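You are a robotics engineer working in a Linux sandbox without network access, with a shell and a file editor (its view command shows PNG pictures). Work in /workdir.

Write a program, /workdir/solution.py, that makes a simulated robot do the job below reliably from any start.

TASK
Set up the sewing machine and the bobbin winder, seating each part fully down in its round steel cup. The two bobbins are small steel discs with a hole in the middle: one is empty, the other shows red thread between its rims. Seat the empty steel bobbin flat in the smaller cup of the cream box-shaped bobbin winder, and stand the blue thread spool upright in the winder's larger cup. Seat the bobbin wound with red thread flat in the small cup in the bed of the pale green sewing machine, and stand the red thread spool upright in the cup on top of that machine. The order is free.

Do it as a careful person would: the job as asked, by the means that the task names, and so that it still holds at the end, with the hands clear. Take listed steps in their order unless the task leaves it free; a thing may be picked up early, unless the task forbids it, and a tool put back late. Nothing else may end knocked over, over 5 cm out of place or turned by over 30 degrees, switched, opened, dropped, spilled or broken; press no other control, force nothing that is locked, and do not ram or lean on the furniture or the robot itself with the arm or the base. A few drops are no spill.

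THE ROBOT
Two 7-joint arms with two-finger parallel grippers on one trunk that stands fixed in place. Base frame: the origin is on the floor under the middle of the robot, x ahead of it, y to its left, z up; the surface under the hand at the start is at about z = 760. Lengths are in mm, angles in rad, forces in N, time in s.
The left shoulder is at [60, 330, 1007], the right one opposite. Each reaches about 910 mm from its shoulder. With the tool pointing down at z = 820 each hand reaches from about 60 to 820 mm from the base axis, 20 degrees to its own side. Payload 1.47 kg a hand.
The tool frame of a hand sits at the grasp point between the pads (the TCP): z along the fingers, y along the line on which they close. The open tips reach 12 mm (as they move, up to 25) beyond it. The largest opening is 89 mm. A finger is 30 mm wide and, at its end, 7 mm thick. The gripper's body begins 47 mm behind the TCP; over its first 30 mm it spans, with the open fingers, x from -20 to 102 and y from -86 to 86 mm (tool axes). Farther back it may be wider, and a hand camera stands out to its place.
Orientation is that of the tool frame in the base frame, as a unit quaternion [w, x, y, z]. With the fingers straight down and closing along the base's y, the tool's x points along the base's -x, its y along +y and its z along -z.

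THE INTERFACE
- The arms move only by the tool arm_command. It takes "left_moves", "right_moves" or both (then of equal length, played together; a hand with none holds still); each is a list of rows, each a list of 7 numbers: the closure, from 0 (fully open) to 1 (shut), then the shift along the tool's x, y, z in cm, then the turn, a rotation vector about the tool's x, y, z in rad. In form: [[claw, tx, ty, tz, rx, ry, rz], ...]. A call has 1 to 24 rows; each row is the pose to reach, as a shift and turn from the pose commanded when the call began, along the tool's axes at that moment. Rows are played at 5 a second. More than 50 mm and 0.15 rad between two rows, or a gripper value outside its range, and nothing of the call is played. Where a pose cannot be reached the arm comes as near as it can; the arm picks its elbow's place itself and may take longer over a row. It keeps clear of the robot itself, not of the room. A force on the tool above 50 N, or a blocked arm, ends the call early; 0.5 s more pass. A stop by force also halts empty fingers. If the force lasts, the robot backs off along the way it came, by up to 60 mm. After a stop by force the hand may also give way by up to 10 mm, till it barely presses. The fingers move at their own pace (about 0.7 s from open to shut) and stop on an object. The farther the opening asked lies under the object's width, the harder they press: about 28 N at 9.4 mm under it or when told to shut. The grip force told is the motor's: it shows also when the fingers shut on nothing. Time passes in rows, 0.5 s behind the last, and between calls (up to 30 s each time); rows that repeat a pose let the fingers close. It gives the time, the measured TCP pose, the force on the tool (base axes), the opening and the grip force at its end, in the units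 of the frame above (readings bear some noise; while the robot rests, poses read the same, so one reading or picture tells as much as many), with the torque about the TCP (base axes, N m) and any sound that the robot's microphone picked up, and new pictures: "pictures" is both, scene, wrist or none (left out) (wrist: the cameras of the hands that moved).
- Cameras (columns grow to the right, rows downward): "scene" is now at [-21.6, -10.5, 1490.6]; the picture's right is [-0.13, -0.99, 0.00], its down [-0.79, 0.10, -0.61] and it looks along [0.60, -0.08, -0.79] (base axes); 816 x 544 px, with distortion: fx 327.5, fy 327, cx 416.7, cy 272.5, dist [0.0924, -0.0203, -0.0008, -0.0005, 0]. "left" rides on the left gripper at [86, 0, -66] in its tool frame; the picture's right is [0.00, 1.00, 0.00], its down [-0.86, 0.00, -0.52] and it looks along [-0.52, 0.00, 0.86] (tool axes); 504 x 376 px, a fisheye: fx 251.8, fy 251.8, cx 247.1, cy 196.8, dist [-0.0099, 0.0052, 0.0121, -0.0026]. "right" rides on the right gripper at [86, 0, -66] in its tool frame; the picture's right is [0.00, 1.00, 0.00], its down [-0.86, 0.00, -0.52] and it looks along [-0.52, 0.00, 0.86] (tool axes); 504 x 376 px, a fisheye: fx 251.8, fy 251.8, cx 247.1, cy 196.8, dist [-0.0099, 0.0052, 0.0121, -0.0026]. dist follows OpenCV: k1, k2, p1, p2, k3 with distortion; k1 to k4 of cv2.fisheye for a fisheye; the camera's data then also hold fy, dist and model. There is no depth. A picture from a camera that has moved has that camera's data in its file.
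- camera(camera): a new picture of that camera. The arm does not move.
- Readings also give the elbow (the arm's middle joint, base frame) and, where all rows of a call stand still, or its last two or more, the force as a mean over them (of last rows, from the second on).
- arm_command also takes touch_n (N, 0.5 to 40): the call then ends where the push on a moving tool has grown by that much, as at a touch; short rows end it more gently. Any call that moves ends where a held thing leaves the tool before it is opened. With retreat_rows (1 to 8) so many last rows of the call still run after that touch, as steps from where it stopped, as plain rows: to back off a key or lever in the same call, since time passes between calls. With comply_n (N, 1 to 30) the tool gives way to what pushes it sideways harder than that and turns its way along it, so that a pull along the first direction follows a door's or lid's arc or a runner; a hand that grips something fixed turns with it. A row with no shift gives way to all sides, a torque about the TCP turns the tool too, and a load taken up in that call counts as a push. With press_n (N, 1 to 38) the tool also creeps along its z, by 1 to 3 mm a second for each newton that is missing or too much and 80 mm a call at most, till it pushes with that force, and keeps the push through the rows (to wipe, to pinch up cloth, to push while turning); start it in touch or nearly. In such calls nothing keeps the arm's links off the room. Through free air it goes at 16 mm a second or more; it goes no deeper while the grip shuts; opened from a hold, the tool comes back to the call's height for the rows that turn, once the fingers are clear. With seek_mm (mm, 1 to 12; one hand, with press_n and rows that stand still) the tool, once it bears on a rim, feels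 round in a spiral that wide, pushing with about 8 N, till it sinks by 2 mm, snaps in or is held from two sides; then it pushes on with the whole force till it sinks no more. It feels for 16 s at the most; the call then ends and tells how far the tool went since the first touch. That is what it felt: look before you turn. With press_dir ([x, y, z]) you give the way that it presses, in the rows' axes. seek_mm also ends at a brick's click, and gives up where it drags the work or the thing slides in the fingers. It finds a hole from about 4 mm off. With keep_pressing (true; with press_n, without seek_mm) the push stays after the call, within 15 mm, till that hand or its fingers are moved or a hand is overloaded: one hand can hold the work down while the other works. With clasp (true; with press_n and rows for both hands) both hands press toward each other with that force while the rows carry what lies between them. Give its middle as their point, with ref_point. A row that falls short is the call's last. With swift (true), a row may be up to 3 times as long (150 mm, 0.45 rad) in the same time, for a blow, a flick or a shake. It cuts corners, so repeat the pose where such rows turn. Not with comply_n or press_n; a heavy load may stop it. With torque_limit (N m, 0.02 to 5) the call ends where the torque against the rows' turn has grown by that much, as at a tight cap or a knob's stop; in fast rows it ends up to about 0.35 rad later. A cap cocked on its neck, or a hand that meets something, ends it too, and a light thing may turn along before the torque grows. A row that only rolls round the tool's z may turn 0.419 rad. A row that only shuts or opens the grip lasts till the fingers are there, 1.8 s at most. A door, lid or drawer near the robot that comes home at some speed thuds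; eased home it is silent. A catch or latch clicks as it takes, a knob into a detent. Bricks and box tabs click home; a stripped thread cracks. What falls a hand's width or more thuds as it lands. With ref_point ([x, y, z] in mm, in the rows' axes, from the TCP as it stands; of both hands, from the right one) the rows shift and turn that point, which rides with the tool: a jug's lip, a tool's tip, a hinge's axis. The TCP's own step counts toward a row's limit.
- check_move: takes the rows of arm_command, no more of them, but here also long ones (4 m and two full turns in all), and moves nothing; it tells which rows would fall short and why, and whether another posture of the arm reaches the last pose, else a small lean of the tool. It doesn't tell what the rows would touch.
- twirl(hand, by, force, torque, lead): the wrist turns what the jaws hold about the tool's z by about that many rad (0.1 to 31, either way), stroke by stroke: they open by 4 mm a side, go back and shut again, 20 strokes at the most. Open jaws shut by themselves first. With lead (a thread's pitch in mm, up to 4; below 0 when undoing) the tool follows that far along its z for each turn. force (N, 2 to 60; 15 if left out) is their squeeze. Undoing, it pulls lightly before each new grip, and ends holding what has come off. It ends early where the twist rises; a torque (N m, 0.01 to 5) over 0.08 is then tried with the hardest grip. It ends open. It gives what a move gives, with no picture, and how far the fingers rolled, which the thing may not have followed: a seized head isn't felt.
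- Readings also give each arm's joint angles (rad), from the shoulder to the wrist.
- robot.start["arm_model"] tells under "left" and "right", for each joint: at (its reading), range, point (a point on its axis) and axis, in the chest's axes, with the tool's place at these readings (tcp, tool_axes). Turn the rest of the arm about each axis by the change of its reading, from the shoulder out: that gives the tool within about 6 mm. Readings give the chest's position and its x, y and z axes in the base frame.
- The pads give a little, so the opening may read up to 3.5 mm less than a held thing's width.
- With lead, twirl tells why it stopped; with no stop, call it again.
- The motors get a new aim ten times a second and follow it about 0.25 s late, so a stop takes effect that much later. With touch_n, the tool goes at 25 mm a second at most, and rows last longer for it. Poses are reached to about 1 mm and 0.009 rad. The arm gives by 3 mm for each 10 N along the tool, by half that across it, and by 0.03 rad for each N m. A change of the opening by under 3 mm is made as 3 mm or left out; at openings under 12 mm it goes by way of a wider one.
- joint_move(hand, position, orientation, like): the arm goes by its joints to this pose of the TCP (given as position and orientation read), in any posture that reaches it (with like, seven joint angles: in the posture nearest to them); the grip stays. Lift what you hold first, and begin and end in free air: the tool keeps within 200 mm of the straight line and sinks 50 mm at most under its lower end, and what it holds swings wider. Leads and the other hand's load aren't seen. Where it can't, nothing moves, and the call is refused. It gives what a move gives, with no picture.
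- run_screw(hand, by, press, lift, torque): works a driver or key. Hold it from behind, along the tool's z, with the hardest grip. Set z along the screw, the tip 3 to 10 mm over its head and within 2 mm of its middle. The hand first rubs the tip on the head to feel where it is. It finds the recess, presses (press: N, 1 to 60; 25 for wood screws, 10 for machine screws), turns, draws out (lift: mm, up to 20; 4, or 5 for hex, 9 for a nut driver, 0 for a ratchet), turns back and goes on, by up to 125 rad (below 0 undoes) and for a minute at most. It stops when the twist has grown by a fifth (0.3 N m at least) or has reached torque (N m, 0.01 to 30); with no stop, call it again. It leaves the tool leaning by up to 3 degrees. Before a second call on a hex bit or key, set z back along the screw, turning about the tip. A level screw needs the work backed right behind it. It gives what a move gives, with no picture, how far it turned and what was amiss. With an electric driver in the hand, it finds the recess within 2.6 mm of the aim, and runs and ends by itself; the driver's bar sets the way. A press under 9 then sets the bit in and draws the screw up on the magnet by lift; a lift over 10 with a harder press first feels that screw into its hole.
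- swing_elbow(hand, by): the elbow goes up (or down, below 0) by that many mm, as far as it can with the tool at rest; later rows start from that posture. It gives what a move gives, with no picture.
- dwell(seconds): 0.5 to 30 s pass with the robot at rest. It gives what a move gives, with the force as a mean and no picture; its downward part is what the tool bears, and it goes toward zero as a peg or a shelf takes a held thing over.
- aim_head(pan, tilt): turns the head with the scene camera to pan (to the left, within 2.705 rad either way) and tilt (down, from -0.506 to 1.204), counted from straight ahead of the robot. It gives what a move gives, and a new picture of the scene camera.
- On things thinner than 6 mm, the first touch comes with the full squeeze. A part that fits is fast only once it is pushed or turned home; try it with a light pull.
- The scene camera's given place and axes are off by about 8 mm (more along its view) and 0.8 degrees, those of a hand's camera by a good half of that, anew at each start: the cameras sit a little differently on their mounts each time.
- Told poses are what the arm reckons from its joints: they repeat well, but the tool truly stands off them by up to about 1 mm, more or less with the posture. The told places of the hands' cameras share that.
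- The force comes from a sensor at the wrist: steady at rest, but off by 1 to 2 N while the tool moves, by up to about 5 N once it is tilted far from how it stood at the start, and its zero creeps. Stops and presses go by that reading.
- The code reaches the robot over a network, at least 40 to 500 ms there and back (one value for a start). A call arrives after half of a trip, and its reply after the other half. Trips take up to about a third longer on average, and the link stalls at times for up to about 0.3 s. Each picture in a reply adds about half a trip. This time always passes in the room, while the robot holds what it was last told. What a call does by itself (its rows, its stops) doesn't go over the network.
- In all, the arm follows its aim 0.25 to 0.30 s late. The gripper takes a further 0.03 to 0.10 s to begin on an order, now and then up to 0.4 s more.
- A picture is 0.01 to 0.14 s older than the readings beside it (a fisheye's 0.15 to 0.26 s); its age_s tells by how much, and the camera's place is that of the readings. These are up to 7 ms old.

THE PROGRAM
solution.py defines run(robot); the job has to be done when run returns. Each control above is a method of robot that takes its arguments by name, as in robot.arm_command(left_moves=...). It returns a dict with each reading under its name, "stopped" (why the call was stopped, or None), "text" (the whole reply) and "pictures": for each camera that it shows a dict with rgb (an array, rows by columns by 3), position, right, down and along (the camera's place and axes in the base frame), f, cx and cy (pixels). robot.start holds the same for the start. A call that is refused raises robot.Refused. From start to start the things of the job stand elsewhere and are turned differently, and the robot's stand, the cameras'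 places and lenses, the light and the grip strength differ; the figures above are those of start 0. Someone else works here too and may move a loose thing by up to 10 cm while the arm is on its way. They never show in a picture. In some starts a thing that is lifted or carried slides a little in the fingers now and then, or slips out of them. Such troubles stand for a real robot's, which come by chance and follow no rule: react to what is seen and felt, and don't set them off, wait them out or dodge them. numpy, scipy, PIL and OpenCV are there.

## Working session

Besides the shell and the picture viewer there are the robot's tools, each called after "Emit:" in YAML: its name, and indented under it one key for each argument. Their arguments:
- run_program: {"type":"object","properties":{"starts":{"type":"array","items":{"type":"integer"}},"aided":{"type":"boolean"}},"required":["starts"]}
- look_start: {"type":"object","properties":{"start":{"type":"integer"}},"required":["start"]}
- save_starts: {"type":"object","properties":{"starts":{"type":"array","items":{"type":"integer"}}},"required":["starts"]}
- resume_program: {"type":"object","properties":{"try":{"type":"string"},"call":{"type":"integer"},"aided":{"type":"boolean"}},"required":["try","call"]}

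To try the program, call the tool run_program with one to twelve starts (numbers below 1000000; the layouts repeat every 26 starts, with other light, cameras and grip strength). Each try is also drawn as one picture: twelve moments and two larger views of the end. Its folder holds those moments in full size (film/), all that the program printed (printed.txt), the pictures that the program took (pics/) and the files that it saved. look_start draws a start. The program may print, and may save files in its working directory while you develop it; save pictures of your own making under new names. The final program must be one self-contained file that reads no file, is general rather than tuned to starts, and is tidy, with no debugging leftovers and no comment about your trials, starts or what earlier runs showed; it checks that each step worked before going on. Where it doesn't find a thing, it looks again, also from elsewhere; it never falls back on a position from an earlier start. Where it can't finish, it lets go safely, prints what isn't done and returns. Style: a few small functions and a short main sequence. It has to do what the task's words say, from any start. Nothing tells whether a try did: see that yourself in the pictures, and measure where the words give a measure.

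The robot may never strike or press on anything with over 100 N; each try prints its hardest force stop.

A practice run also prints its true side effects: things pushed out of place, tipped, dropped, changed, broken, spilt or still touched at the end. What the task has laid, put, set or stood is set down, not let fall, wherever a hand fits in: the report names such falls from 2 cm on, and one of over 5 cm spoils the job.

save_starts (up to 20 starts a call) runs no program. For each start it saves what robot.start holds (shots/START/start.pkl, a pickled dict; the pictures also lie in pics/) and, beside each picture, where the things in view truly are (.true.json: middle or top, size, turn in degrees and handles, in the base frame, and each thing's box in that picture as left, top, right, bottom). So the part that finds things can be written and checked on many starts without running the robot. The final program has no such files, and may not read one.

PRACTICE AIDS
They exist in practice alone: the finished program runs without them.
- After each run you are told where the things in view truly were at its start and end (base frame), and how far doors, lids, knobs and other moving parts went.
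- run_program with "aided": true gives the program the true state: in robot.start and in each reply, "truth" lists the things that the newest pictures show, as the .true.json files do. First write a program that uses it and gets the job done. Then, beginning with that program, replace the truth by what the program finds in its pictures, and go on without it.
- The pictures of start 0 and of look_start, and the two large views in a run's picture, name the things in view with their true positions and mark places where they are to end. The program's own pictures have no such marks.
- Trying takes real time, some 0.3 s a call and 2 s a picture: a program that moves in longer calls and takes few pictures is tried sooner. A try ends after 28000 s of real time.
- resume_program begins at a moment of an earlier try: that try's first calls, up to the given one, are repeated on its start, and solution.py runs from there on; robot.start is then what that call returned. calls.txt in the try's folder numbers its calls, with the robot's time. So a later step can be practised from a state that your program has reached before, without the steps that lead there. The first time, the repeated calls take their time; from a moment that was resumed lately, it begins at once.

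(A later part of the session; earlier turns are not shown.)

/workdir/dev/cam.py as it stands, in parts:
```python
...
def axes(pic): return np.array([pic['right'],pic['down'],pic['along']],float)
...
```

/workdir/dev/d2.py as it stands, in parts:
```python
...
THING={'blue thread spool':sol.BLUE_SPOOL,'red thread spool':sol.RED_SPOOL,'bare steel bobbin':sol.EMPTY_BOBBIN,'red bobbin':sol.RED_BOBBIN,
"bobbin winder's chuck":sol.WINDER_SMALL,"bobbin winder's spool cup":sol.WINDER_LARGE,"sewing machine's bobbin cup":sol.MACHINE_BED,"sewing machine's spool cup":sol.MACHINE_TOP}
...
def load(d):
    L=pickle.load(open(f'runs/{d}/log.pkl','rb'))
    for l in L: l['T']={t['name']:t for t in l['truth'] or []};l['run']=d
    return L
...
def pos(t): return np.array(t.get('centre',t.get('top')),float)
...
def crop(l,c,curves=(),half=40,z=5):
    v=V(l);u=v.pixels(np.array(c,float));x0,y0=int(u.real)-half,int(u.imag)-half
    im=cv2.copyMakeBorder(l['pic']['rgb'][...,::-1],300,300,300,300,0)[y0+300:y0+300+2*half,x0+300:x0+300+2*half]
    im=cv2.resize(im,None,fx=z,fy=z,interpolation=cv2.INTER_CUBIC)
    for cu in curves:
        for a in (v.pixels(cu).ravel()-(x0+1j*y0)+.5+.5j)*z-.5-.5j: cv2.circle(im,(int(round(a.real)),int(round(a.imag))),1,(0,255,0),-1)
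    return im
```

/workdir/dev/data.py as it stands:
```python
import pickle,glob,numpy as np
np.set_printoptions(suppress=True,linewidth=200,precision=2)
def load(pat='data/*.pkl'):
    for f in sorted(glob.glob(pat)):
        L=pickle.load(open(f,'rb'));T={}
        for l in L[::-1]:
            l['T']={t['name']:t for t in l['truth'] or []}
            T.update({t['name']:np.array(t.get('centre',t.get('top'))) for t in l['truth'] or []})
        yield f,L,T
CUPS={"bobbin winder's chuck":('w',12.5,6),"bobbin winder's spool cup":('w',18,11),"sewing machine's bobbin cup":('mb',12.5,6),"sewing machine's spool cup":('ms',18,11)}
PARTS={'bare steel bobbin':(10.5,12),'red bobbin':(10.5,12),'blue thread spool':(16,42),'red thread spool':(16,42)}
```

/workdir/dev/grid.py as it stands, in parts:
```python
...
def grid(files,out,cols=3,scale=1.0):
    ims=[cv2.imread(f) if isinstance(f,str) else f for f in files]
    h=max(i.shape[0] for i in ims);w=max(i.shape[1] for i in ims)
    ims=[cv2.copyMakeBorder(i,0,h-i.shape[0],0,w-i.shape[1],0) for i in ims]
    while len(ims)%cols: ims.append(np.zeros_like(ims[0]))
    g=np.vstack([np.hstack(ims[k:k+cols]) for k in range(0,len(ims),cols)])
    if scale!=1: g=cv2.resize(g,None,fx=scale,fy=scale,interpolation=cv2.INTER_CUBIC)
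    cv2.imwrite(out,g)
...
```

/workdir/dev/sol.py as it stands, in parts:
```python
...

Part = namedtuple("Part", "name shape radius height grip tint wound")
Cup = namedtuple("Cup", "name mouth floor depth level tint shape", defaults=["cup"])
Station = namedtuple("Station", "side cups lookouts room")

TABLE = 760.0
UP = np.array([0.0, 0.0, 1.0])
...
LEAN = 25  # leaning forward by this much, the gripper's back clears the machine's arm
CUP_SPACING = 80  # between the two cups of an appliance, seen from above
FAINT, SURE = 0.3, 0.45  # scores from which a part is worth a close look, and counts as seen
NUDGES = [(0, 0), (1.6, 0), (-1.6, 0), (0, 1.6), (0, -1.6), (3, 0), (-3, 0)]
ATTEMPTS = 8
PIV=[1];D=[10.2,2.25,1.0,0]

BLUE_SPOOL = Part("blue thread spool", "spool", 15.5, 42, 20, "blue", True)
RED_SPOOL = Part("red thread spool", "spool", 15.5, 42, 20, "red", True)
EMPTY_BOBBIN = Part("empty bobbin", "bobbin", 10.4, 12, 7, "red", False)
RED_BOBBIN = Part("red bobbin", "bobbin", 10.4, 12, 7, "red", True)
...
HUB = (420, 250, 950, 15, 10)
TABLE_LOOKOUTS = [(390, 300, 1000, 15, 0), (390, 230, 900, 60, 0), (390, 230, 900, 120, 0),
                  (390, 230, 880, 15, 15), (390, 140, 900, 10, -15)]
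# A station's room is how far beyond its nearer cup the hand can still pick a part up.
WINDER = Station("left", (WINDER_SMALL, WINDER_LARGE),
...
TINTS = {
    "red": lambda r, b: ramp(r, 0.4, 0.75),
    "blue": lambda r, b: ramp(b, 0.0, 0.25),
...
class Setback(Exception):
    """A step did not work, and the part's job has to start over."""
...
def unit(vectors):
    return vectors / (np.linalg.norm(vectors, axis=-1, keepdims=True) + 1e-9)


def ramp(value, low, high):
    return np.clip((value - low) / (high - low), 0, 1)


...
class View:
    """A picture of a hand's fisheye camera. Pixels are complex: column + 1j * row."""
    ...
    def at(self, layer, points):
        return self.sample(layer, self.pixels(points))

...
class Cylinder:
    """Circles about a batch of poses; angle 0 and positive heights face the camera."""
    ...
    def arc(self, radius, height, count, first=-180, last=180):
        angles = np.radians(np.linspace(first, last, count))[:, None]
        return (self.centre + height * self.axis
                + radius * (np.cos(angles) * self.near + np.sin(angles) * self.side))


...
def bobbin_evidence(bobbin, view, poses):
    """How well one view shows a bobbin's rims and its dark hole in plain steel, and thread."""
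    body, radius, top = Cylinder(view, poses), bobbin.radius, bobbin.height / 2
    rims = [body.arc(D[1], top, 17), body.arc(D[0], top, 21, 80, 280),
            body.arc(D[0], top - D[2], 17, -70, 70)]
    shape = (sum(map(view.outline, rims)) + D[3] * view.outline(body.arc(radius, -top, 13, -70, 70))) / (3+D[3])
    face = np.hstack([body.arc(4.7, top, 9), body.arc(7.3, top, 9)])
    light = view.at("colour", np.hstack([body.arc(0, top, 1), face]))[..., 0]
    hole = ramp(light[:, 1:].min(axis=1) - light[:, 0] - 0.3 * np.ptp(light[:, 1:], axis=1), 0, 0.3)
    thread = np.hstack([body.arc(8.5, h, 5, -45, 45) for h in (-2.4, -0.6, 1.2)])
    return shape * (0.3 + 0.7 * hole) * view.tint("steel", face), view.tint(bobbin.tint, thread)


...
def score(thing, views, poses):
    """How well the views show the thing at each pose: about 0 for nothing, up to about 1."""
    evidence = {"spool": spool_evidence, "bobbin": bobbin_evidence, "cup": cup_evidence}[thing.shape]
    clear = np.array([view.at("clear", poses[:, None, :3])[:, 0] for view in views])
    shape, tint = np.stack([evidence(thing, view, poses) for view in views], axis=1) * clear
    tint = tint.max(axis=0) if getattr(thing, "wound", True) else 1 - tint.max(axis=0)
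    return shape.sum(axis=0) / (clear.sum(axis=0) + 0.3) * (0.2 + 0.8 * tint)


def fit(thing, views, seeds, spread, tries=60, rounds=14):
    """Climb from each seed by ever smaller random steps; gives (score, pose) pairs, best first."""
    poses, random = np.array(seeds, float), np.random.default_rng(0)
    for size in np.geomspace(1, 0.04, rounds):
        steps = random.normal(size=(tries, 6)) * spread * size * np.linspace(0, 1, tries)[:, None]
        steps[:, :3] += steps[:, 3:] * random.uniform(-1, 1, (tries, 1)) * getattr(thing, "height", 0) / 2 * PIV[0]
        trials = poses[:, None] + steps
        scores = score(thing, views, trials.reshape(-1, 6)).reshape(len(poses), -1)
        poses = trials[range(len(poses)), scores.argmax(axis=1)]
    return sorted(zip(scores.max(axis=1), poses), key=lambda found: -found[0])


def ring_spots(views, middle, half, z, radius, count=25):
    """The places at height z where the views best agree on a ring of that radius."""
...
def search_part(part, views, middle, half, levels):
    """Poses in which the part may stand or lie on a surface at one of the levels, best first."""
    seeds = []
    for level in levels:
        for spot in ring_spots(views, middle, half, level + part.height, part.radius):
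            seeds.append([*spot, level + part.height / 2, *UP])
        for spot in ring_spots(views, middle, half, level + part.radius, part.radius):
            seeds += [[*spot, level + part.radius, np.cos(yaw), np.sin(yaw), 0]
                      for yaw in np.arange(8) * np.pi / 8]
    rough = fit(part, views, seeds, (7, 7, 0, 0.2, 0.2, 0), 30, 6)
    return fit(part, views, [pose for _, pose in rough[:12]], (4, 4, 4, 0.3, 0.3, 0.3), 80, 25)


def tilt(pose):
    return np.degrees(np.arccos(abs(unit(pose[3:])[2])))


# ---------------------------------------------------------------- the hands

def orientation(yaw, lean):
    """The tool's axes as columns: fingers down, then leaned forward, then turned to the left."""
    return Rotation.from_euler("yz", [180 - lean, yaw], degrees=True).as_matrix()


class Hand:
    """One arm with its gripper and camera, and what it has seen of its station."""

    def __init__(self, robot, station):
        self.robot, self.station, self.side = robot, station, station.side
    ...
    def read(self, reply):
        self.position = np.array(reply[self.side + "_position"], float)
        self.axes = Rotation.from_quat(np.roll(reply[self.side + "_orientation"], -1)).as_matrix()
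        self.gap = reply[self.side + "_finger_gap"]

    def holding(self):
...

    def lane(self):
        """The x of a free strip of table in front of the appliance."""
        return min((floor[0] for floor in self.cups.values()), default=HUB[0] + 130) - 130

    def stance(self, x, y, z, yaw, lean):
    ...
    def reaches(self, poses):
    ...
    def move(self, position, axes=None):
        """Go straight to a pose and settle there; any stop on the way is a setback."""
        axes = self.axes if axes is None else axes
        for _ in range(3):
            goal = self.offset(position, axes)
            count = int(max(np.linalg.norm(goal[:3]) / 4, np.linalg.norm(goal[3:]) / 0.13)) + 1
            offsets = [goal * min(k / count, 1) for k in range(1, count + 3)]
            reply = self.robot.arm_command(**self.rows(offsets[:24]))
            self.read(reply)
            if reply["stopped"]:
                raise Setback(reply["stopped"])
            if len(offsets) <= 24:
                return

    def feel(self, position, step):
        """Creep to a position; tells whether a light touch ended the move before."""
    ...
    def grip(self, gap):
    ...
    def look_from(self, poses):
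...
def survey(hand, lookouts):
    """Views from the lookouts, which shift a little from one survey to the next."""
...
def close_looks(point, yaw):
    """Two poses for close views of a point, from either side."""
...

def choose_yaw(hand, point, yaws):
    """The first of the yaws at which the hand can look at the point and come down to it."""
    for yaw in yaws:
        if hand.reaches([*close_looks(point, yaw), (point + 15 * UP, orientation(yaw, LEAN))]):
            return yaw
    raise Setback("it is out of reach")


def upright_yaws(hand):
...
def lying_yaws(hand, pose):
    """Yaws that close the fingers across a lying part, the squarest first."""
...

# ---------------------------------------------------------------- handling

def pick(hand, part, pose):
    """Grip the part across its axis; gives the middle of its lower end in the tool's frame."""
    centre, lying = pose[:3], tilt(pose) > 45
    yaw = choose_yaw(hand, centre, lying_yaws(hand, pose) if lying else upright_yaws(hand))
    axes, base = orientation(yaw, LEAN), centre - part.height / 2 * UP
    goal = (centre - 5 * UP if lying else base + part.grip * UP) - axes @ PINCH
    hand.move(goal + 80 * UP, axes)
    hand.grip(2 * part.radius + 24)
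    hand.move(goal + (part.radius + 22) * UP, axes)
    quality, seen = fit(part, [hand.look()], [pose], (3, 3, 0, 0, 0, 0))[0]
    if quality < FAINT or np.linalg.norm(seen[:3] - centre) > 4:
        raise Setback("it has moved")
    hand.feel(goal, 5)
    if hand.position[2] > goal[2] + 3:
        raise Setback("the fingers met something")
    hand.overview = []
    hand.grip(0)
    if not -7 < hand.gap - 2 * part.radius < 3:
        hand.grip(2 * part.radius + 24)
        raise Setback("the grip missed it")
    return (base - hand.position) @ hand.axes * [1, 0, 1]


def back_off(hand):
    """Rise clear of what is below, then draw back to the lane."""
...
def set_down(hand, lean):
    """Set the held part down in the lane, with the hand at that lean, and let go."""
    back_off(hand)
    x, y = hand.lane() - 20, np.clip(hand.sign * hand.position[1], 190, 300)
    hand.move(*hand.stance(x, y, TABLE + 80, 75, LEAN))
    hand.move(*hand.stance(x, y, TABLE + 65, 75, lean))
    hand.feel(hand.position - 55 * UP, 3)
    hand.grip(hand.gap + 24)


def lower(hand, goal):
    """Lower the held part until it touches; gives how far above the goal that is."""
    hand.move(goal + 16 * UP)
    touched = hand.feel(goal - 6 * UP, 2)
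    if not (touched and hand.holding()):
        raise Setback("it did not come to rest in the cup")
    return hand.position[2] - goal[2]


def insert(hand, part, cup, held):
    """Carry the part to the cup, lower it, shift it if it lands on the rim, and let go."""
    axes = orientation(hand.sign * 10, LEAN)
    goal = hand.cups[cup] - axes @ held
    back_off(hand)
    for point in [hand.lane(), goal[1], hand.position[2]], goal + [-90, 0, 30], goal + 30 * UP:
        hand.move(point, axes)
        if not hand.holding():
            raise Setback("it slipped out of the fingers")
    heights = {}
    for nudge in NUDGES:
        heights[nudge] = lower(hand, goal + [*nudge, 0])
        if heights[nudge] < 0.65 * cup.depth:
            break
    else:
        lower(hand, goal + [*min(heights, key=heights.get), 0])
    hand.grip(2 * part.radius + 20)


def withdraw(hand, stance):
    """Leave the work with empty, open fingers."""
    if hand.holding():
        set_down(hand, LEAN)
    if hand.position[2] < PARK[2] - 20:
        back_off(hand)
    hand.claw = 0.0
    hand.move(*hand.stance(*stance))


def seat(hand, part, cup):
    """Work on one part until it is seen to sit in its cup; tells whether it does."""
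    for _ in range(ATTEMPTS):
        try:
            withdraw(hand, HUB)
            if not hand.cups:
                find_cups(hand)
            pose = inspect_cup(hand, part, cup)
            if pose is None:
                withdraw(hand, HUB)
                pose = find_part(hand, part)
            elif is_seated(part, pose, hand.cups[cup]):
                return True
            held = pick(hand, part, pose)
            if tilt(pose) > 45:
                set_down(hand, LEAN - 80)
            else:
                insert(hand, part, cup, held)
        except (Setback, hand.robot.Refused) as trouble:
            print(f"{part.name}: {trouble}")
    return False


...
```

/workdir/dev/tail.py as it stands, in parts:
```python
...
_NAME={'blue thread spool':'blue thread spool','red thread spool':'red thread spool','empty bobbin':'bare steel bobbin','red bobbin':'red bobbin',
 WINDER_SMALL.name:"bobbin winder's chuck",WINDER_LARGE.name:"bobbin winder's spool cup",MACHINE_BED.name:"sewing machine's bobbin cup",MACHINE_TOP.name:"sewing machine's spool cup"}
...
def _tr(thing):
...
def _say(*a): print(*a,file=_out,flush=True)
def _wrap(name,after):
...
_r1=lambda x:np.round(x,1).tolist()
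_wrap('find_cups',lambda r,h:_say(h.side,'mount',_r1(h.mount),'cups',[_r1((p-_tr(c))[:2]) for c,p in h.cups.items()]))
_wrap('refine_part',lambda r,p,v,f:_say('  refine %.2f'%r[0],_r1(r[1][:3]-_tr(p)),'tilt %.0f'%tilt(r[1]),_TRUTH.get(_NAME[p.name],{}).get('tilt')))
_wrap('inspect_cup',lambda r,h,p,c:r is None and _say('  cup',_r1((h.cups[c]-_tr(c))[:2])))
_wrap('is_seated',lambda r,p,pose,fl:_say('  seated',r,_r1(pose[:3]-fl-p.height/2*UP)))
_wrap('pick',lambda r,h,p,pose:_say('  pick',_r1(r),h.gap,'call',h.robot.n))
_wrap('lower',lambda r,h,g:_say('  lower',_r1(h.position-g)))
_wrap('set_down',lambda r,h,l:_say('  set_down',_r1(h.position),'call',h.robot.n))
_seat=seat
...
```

```bash
cd /workdir; cat > dev/t19.py <<'E'
from d2 import *;from sol import *;from grid import grid
import data,cam
def W(l): return View(l['pic'],np.array(l['pic']['position']),cam.axes(l['pic']))
ims=[]
for f,n in (('3','blue thread spool'),('8','blue thread spool'),('6','red bobbin'),('8','bare steel bobbin'),('8','red bobbin')):
  for _,L,T in data.load(f'data/008_start{f}.pkl'):
    side='right' if 'red' in n else 'left';ls=[l for l in L if l['tag']=='cal' and l['side']==side][1:]
    c=[pos(l['T'][n]) for l in ls if n in l['T']][-1];p=THING[n];pose=np.r_[c,0,0,1][None];print(f,n,c)
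    for l in ls:
        v=W(l);ev=(spool_evidence if p.shape=='spool' else bobbin_evidence)(p,v,pose)
        b=Cylinder(v,pose);col=v.at('colour',b.arc(12.9 if p.shape=='spool' else 8.5,-1,1,0,0))[0,0]
        print('   ',np.array(ev).ravel(),v.at('clear',pose[:,None,:3])[0],col,'face',v.at('colour',b.arc(.6*p.radius,p.height/2,1))[0,0],'median',np.median(v.layers['colour'][60:220,130:370].reshape(-1,3),0))
        ims.append(crop(dict(pic=v.picture,position=v.position,axes=v.axes),c,[],36,3.5))
grid(ims,'dev/a.png',5)
E
python dev/t19.py
```

```text
3 blue thread spool [342. 128. 781.]
    [0.24 0.47] [1.] [ 3.97 -0.12  0.31] face [ 5.02  0.24 -0.46] median [ 5.03  0.22 -0.43]
    [0.08 0.  ] [1.] [ 4.92  0.25 -0.45] face [ 4.95  0.24 -0.48] median [ 5.01  0.21 -0.42]
    [0.24 0.28] [1.] [ 3.79 -0.13  0.23] face [ 5.09  0.24 -0.45] median [ 5.09  0.21 -0.42]
    [0.3  0.69] [1.] [ 4.2  -0.23  0.42] face [ 5.03  0.24 -0.46] median [ 5.08  0.21 -0.43]
    [0.09 0.  ] [1.] [ 5.1   0.22 -0.45] face [ 5.05  0.24 -0.47] median [ 5.    0.23 -0.41]
8 blue thread spool [477. 449. 781.]
    [0.44 0.7 ] [1.] [ 4.17 -0.29  0.36] face [ 5.22  0.13 -0.38] median [ 5.32  0.08 -0.28]
    [0.46 0.87] [0.] [ 4.2  -0.29  0.33] face [ 5.12  0.18 -0.44] median [ 5.36  0.08 -0.3 ]
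    [0.47 0.99] [0.] [ 4.25 -0.32  0.39] face [ 5.08  0.18 -0.44] median [ 5.31  0.09 -0.32]
    [0.46 0.9 ] [0.] [ 4.02 -0.28  0.32] face [ 5.02  0.17 -0.42] median [ 5.33  0.04 -0.19]
    [0.45 0.84] [0.] [ 4.08 -0.26  0.33] face [ 5.08  0.17 -0.43] median [ 3.69  0.35 -0.33]
6 red bobbin [ 378. -110.  766.]
    [0.47 0.  ] [1.] [ 4.63  0.17 -0.13] face [ 5.44  0.01 -0.06] median [ 5.06  0.17 -0.39]
    [0.54 0.  ] [1.] [ 4.86  0.06 -0.1 ] face [ 5.36  0.01 -0.05] median [ 5.15  0.18 -0.42]
    [0.52 0.  ] [1.] [ 4.38  0.38 -0.19] face [ 4.47  0.12 -0.17] median [ 5.03  0.2  -0.45]
    [0.38 0.  ] [1.] [ 4.74  0.32 -0.09] face [ 5.57  0.   -0.  ] median [ 5.16  0.17 -0.4 ]
    [0.56 0.  ] [1.] [ 5.21  0.02 -0.06] face [ 5.56 -0.   -0.02] median [ 5.19  0.16 -0.39]
8 bare steel bobbin [507. 132. 766.]
    [0.18 0.  ] [1.] [ 5.16 -0.03 -0.04] face [ 5.5  -0.02 -0.03] median [ 5.32  0.08 -0.28]
    [0.3 0. ] [1.] [ 4.76  0.02 -0.12] face [ 5.01  0.02 -0.09] median [ 5.36  0.08 -0.3 ]
    [0.07 0.  ] [1.] [ 5.37 -0.02 -0.01] face [0. 0. 0.] median [ 5.31  0.09 -0.32]
    [0.1 0. ] [1.] [ 4.01  0.08 -0.25] face [ 4.77  0.05 -0.23] median [ 5.33  0.04 -0.19]
    [0.35 0.  ] [1.] [ 5.18 -0.02 -0.03] face [ 4.87  0.04 -0.14] median [ 3.69  0.35 -0.33]
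8 red bobbin [ 485. -125.  766.]
    [0.11 0.  ] [1.] [ 5.14  0.1  -0.03] face [ 5.57  0.   -0.01] median [ 5.36  0.13 -0.33]
    [0.2 0. ] [1.] [ 5.04  0.16 -0.06] face [ 5.57  0.   -0.  ] median [ 5.33  0.16 -0.35]
    [0.05 0.  ] [0.] [ 5.27  0.06 -0.04] face [0. 0. 0.] median [ 5.24  0.19 -0.4 ]
    [0.49 0.68] [1.] [ 3.75  1.16 -0.25] face [ 4.86  0.11 -0.22] median [ 5.42  0.08 -0.31]
    [0.38 0.  ] [1.] [ 4.83  0.23 -0.05] face [ 5.57  0.   -0.  ] median [ 4.    0.37 -0.34]
```

View /workdir/dev/a.png

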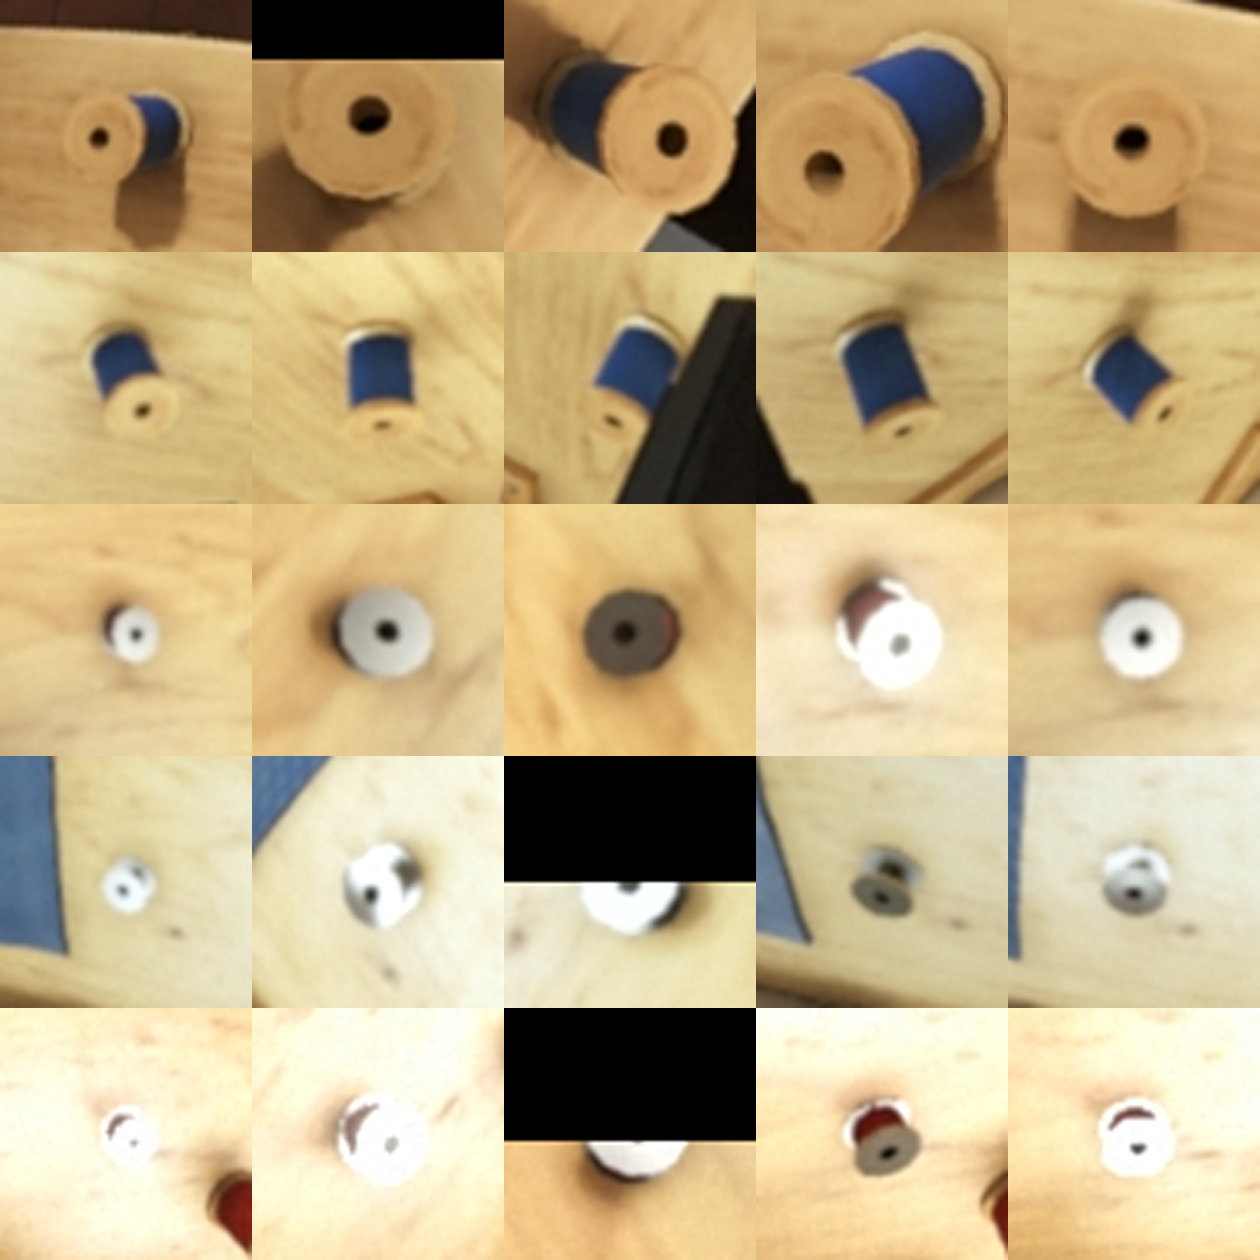

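```bash
cd /workdir; python - <<'E'
s=open('dev/sol.py').read()
def rep(a,b,n=1):
    global s
    assert s.count(a)>=1,a
    s=s.replace(a,b)
def cut(a,b,new):
    global s
    i=s.index(a);j=s.index(b,i);s=s[:i]+new+s[j:]
rep('PIV=[1];D=[10.2,2.25,1.0,0]\n','')
cut('    rims = [body.arc(D[1]','    face = np.hstack([body.arc(4.7','''    rims = [body.arc(2.25, top, 17), body.arc(radius, top, 21, 80, 280),
            body.arc(radius, top - 1, 17, -70, 70)]
    shape = sum(map(view.outline, rims)) / 3
''')
rep('"bobbin", 10.4','"bobbin", 10.2')
rep('''        steps[:, :3] += steps[:, 3:] * random.uniform(-1, 1, (tries, 1)) * getattr(thing, "height", 0) / 2 * PIV[0]
''','')
rep('FAINT, SURE = 0.3, 0.45 ','FAINT, SURE = 0.12, 0.27 ')
rep('ATTEMPTS = 8','ATTEMPTS = 10')
rep('"red": lambda r, b: ramp(r, 0.4, 0.75)','"red": lambda r, b: ramp(r + 0.8 * b, 0.15, 0.4) * ramp(r, 0.15, 0.3)')
rep('''    tint = tint.max(axis=0) if getattr(thing, "wound", True) else 1 - tint.max(axis=0)
    return shape.sum(axis=0) / (clear.sum(axis=0) + 0.3) * (0.2 + 0.8 * tint)''','''    tint = ramp(tint.max(axis=0), 0.15, 0.55)
    tint = 1 - tint if thing is EMPTY_BOBBIN else tint
    return shape.sum(axis=0) / (clear.sum(axis=0) + 0.3) * (0.35 + 0.65 * tint)''')
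rep('"name shape radius height grip tint wound"','"name shape radius height grip tint"')
rep(', True)\n',')\n');rep('"red", False)','"red")')
rep('''                  (390, 230, 880, 15, 15), (390, 140, 900, 10, -15)]''','''                  (420, 400, 930, 30, 25), (390, 230, 880, 15, 15), (400, 100, 930, 10, 25),
                  (390, 140, 900, 10, -15)]''')
rep('"side cups lookouts room"','"side cups lookouts room swing"')
rep('''# A station's room is how far beyond its nearer cup the hand can still pick a part up.''','''# Room: how far beyond the nearer cup a part can be picked up. Swing: the largest yaw on the deck.''')
rep('], 40)','], 40, 115)');rep('], 8)','], 8, 25)')
rep('''    for level in levels:
        for spot in ring_spots(views, middle, half, level + part.height, part.radius):
''','''    for level in levels:
        for spot in [middle[:2], *ring_spots(views, middle, half, level + part.height, part.radius)]:
''')
rep('''def tilt(pose):
    return np.degrees(np.arccos(abs(unit(pose[3:])[2])))
''','''def tilt(pose):
    return np.degrees(np.arccos(abs(unit(pose[3:])[2])))


def settle(part, views, pose, levels):
    """Sharpen a pose that stands or lies about squarely on a level by putting it exactly there."""
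    for level in levels:
        if tilt(pose) < ASKEW and -6 < pose[2] - level - part.height / 2 < 2:
            seed = [*pose[:2], level + part.height / 2, *UP]
            return fit(part, views, [seed], (3, 3, 0, 0, 0, 0))[0][1]
        if tilt(pose) > 90 - ASKEW and -8 < pose[2] - level - part.radius < 2:
            seed = [*pose[:2], level + part.radius, *pose[3:5], 0]
            return fit(part, views, [seed], (4, 4, 0, 0.1, 0.1, 0))[0][1]
    return pose
''')
rep('NUDGES =','ASKEW = 9  # the tilt from which a part does not stand squarely\nNUDGES =')
cut('def choose_yaw','# ---------------------------------------------------------------- handling','''def grip_yaw(hand, part, pose):
    """A yaw at which the hand reaches the part and its fingers close across the part's axis."""
    yaws = hand.sign * np.arange(10, 115, 30)
    if tilt(pose) > (45 if part.shape == "bobbin" else 20):
        along = np.degrees(np.arctan2(pose[4], pose[3]))
        yaws = [(along + skew + 90) % 180 - 90 + turn
                for skew in (0, 12, -12, 24, -24) for turn in (0, hand.sign * 180)]
    limit = hand.station.swing if TABLE + 45 < pose[2] < TABLE + 150 else 115
    for yaw in yaws:
        down = pose[:3] + 20 * UP, orientation(yaw, LEAN)
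        if abs(yaw) < limit and hand.reaches([*close_looks(pose[:3], yaw), down]):
            return yaw
    raise Setback("it is out of reach")


def find_part(hand, part):
    """The part's pose as two close views show it; looks again if it is not where it seemed."""
    views, aim, rejected = hand.overview, None, []
    levels = TABLE, min(cup.level for cup in hand.cups)
    for _ in range(10):
        views = views or survey(hand, TABLE_LOOKOUTS)
        middle, half = (hand.stance(*HUB)[0], 380) if aim is None else (aim, 150)
        found = [(quality, pose) for quality, pose in search_part(part, views, middle, half, levels)
                 if pose[0] < hand.lane() + LANE + hand.station.room
                 and all(np.linalg.norm(pose[:3] - place) > 20 for place in rejected)]
        quality, pose = found[0] if found else (0, None)
        if quality > (FAINT if aim is None else SURE):
            if aim is not None and np.linalg.norm(pose[:3] - aim) < 20:
                return settle(part, views, pose, [TABLE])
            aim = pose[:3]
            yaw = grip_yaw(hand, part, pose)
            views = hand.look_from(close_looks(aim + part.height / 2 * UP, yaw))
        else:
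            rejected = [] if aim is None else rejected + [aim]
            views, aim = [], None
    raise Setback("it was not found")


def inspect_cup(hand, part, cup):
    """Look at the cup from close by: gives the part's pose if it is there, else measures the cup."""
    floor = hand.cups[cup]
    views = hand.look_from(close_looks(floor + cup.depth * UP, hand.sign * 10))
    quality, pose = search_part(part, views, floor, 30, [cup.level])[0]
    if quality > SURE:
        return pose
    seeds = [[*spot, cup.level, *UP] for spot in
             ring_spots(views, floor, 30, cup.level + cup.depth, cup.mouth, 5)]
    quality, pose = fit(cup, views, seeds, (3, 3, 0, 0, 0, 0))[0]
    if quality < SURE:
        hand.cups = {}
        raise Setback(f"the {cup.name} is not where it was seen")
    hand.cups[cup] = pose[:3]
    return None


def is_seated(part, pose, cup, floor):
    error = pose[:3] - part.height / 2 * UP - floor
    return tilt(pose) < ASKEW and np.linalg.norm(error[:2]) < 10 and error[2] < 0.45 * cup.depth


''')
rep('''default=HUB[0] + 130) - 130''','''default=HUB[0] + LANE) - LANE''')
rep('CUP_SPACING =','LANE = 130  # parts are carried sideways this far in front of the cups\nCUP_SPACING =')
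rep('''    yaw = choose_yaw(hand, centre, lying_yaws(hand, pose) if lying else upright_yaws(hand))
    axes, base = orientation(yaw, LEAN), centre - part.height / 2 * UP''','''    axes, base = orientation(grip_yaw(hand, part, pose), LEAN), centre - part.height / 2 * UP''')
rep('''    if quality < FAINT or np.linalg.norm(seen[:3] - centre) > 4:''','''    if quality < 0.7 * SURE or np.linalg.norm(seen[:3] - centre) > 5:''')
rep('goal[2] + 3:','goal[2] + 0.35 * part.radius:')
rep('if not -7 < hand.gap - 2 * part.radius < 3:','if not -6 < hand.gap - 2 * part.radius < 3:')
rep('190, 300)','210, 300)')
cut('def lower(','def withdraw','''def insert(hand, part, cup, held):
    """Carry the part to the cup and lower it, shifting it if it lands on the rim; then let go."""
    axes = orientation(hand.sign * 10, LEAN)
    goal = hand.cups[cup] - axes @ held
    back_off(hand)
    for point in [hand.lane(), goal[1], hand.position[2]], goal + [-90, 0, 30], goal + 30 * UP:
        hand.move(point, axes)
    for nudge in NUDGES:
        hand.move(goal + [*nudge, cup.depth + 7], axes)
        touched = hand.feel(goal + [*nudge, -6], 2)
        if not (touched and hand.holding()):
            break
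        if hand.position[2] - goal[2] < 0.68 * cup.depth:
            return hand.grip(2 * part.radius + 20)
    raise Setback("it did not go down into the cup")


''')
rep('''            if reply["stopped"]:
                raise Setback(reply["stopped"])
''','''            if reply["stopped"]:
                raise Setback(reply["stopped"])
            if held and not self.holding():
                raise Setback("it slipped out of the fingers")
''')
rep('''        axes = self.axes if axes is None else axes
''','''        axes, held = self.axes if axes is None else axes, self.holding()
''')
rep('is_seated(part, pose, hand.cups[cup])','is_seated(part, pose, cup, hand.cups[cup])')
rep('''            if tilt(pose) > 45:
                set_down(hand, LEAN - 80)
''','''            if tilt(pose) > ASKEW:
                set_down(hand, LEAN - 80 if tilt(pose) > 45 else LEAN)
''')
open('dev/sol.py','w').write(s)
s=open('dev/tail.py').read()
cut("_wrap('refine_part'","_wrap('inspect_cup'","""_wrap('search_part',lambda r,p,v,*a:_say('  search %d %.2f'%(len(v),r[0][0]),_r1(r[0][1][:3]-_tr(p)),'tilt %.0f'%tilt(r[0][1]),_TRUTH.get(_NAME[p.name],{}).get('tilt')))
_wrap('find_part',lambda r,h,p:_say('  found',_r1(r[:3]-_tr(p))))
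_fit=fit;_Q=[0]
def fit(*a):
    r=_fit(*a);_Q[0]=round(r[0][0],2);return r
""")
rep("_say('  cup',","_say('  cup',_Q[0],")
rep("lambda r,p,pose,fl:","lambda r,p,pose,c,fl:")
rep("_say('  pick',_r1(r)","_say('  pick',_Q[0],_r1(r)")
cut("_wrap('lower'","_wrap('set_down'","""_feel=Hand.feel
def _feel2(h,p,st):
    r=_feel(h,p,st)
    if st==2: _say('  lower',_r1(h.position-p-6*UP))
    return r
Hand.feel=_feel2
_wrap('insert',lambda *a:0)
""")
open('dev/tail.py','w').write(s)
E
cat dev/sol.py dev/tail.py > solution.py; python -c "import solution"; grep -n "D\[\|PIV" dev/sol.py
export OMP_NUM_THREADS=1; python dev/t18.py left > /tmp/a.txt & python dev/t18.py right | grep -v 010_; wait; grep -v 010_ /tmp/a.txt;  python dev/t15.py 1 "askew,askew1,empty,seated,table,old table" bobbin | grep -v "^ sd\|^ mean"
```

```text
red thread spool
  start0 0 0.50 0.3 0 6s
  start1 0 0.44 0.4 0 | 0.09 [293. 114. 776.] 6s
  start14 0 0.41 0.5 0 | 0.05 [549.  51. 834.] 7s
  start19 0 0.44 0.7 1 | 0.27 [ 278. -454.  831.] 6s
  start2 0 0.52 0.8 1 | 0.09 [265.  27. 827.] 6s
  start3 0 0.35 0.3 0 | 0.04 [293. 129. 779.] 6s
  start4 0 0.54 0.5 0 | 0.06 [ 736. -475.  773.] 7s
  start5 0 0.46 0.6 2 | 0.06 [ 367. -261.  826.] 6s
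  start6 0 0.36 0.6 2 | 0.05 [548.  54. 833.] 7s
  start7 0 0.50 1.3 0 | 0.04 [590.  51. 829.] 7s
  start8 0 0.53 0.3 1 | 0.07 [473. -91. 826.] 8s
red bobbin
  start0 0 0.44 4.9 48 | 0.19 [ 331. -391.  828.] 6s
  start1 0 0.50 0.7 6 | 0.12 [304.  79. 823.] 6s
  start14 0 0.50 1.1 7 | 0.06 [ 129. -344.  769.] 6s
  start19 0 0.52 0.6 2 | 0.10 [581.  40. 821.] 6s
  start2 0 0.48 0.4 2 | 0.12 [253.  97. 767.] 5s
  start3 0 0.48 0.7 6 | 0.09 [588.  71. 823.] 6s
  start4 0 0.46 0.6 3 | 0.07 [ 453. -197.  819.] 6s
  start5 0 0.41 0.5 1 | 0.08 [ 200. -271.  819.] 7s
  start6 0 0.18 2.8 16 | 0.08 [294. -95. 767.] 7s
  start7 0 0.52 0.4 5 | 0.07 [300. 128. 772.] 7s
  start8 0 0.29 0.5 5 | 0.15 [534. -75. 772.] 7s
blue thread spool
  start0 0 0.49 1.1 1 | 0.18 [629. 364. 824.] 7s
  start1 0 0.42 0.8 2 | 0.18 [417. 373. 827.] 7s
  start14 0 0.48 1.1 1 | 0.15 [311.  68. 761.] 6s
  start19 0 0.32 0.6 1 | 0.15 [679. 294. 816.] 7s
  start2 0 0.47 1.3 2 | 0.17 [750. 346. 769.] 6s
  start3 0 0.22 1.3 0 | 0.17 [721. 295. 818.] 6s
  start4 0 0.55 0.4 1 | 0.15 [735. 378. 781.] 6s
  start5 0 0.48 1.0 0 | 0.14 [420. -54. 770.] 6s
  start6 0 0.40 0.8 2 | 0.16 [323. -12. 767.] 7s
  start7 0 0.50 0.6 1 | 0.20 [375. -19. 760.] 7s
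  start8 0 0.36 0.5 2 | 0.13 [409.  74. 769.] 8s
bare steel bobbin
  start0 0 0.34 0.6 5 | 0.31 [ 437. -105.  768.] 6s
  start1 0 0.51 0.7 0 | 0.32 [437. -85. 771.] 6s
  start14 0 0.47 0.4 6 | 0.19 [254. 621. 775.] 6s
  start19 0 0.43 0.5 4 | 0.20 [252. 569. 770.] 6s
  start2 0 0.48 0.4 4 | 0.39 [ 376. -126.  769.] 5s
  start3 0 0.46 1.4 6 | 0.35 [ 432. -132.  770.] 6s
  start4 0 0.38 1.2 6 | 0.17 [ 352. -108.  812.] 6s
  start5 0 0.42 1.0 2 | 0.19 [337. 556. 765.] 7s
  start6 0 0.44 1.1 6 | 0.38 [ 380. -117.  768.] 7s
  start7 0 0.49 0.7 1 | 0.19 [299. 501. 770.] 7s
  start8 0 0.26 7.2 78 | 0.28 [524. -49. 808.] 8s
('bare steel bobbin', 'askew')
[[ 2.    0.28  3.97  7.97  3.77 89.14 42.    0.1   3.83  7.75]
 [ 4.    0.18 -4.11 -0.22  2.86 88.59 90.    0.11 -2.08 -3.13]
 [ 1.    0.21  6.24  2.99  5.84 72.08 26.    0.11  2.88  3.13]]
('bare steel bobbin', 'askew1')
[[ 7.    0.54  4.39  0.27 -2.45 19.18 17.    0.71 -2.22 -0.46]]
('bare steel bobbin', 'empty') 0.14 0.15 0.14 0.12 0.11 0.13 0.13 0.09 0.14 0.10 0.12 0.14 0.12 0.12 0.13 0.12 0.10
('bare steel bobbin', 'old table') 
 min  [ 2.    0.39 -1.05 -0.43 -3.79  1.53  0.    0.78 -1.17 -0.46] 
 max  [3.   0.5  3.6  0.88 0.16 6.56 0.   1.   0.93 0.93]
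('bare steel bobbin', 'seated') 
 min  [ 2.    0.46 -1.04 -0.54 -1.75  1.62  0.    0.93 -1.61 -0.74] 
 max  [3.   0.51 0.74 1.35 0.17 9.46 0.   0.98 0.13 0.22]
('bare steel bobbin', 'table')
[[ 2.    0.45 -0.62  0.85 -0.23  5.29  0.    0.92 -0.65  0.28]
 [ 2.    0.49 -0.03  0.08 -0.05  0.77  0.    1.   -0.01 -0.02]
 [ 3.    0.48 -0.8  -0.83 -0.35  1.22  0.    0.99 -1.01 -0.68]]
('red bobbin', 'askew1')
[[ 3.    0.46  4.13  0.48 -4.47 12.34 17.    0.51  0.26  0.66]
 [ 3.    0.47  1.48 -1.6   0.02 17.15 17.    0.55 -1.04 -1.39]]
('red bobbin', 'empty') 0.04 0.04 0.03
('red bobbin', 'old table') 
 min  [ 2.    0.4  -0.87 -0.29 -1.82  1.09  0.    0.8  -0.97 -0.27] 
 max  [4.   0.52 2.78 1.2  0.05 9.31 0.   0.99 0.82 0.57]
('red bobbin', 'seated') 
 min  [ 3.    0.44 -1.15  0.04 -0.2   2.6   0.    0.98 -0.7  -0.56] 
 max  [3.   0.49 0.58 0.96 0.57 5.38 0.   0.99 0.42 1.07]
('red bobbin', 'table')
[[ 3.    0.47 -1.06 -0.35  0.26  5.15  0.    0.9  -0.71  0.38]
 [ 2.    0.47 -0.32 -0.93 -0.12  3.87  0.    0.96 -0.3  -0.36]
 [ 2.    0.46 -0.32  0.37 -0.09  4.88  0.    0.88 -0.21 -0.37]]
```

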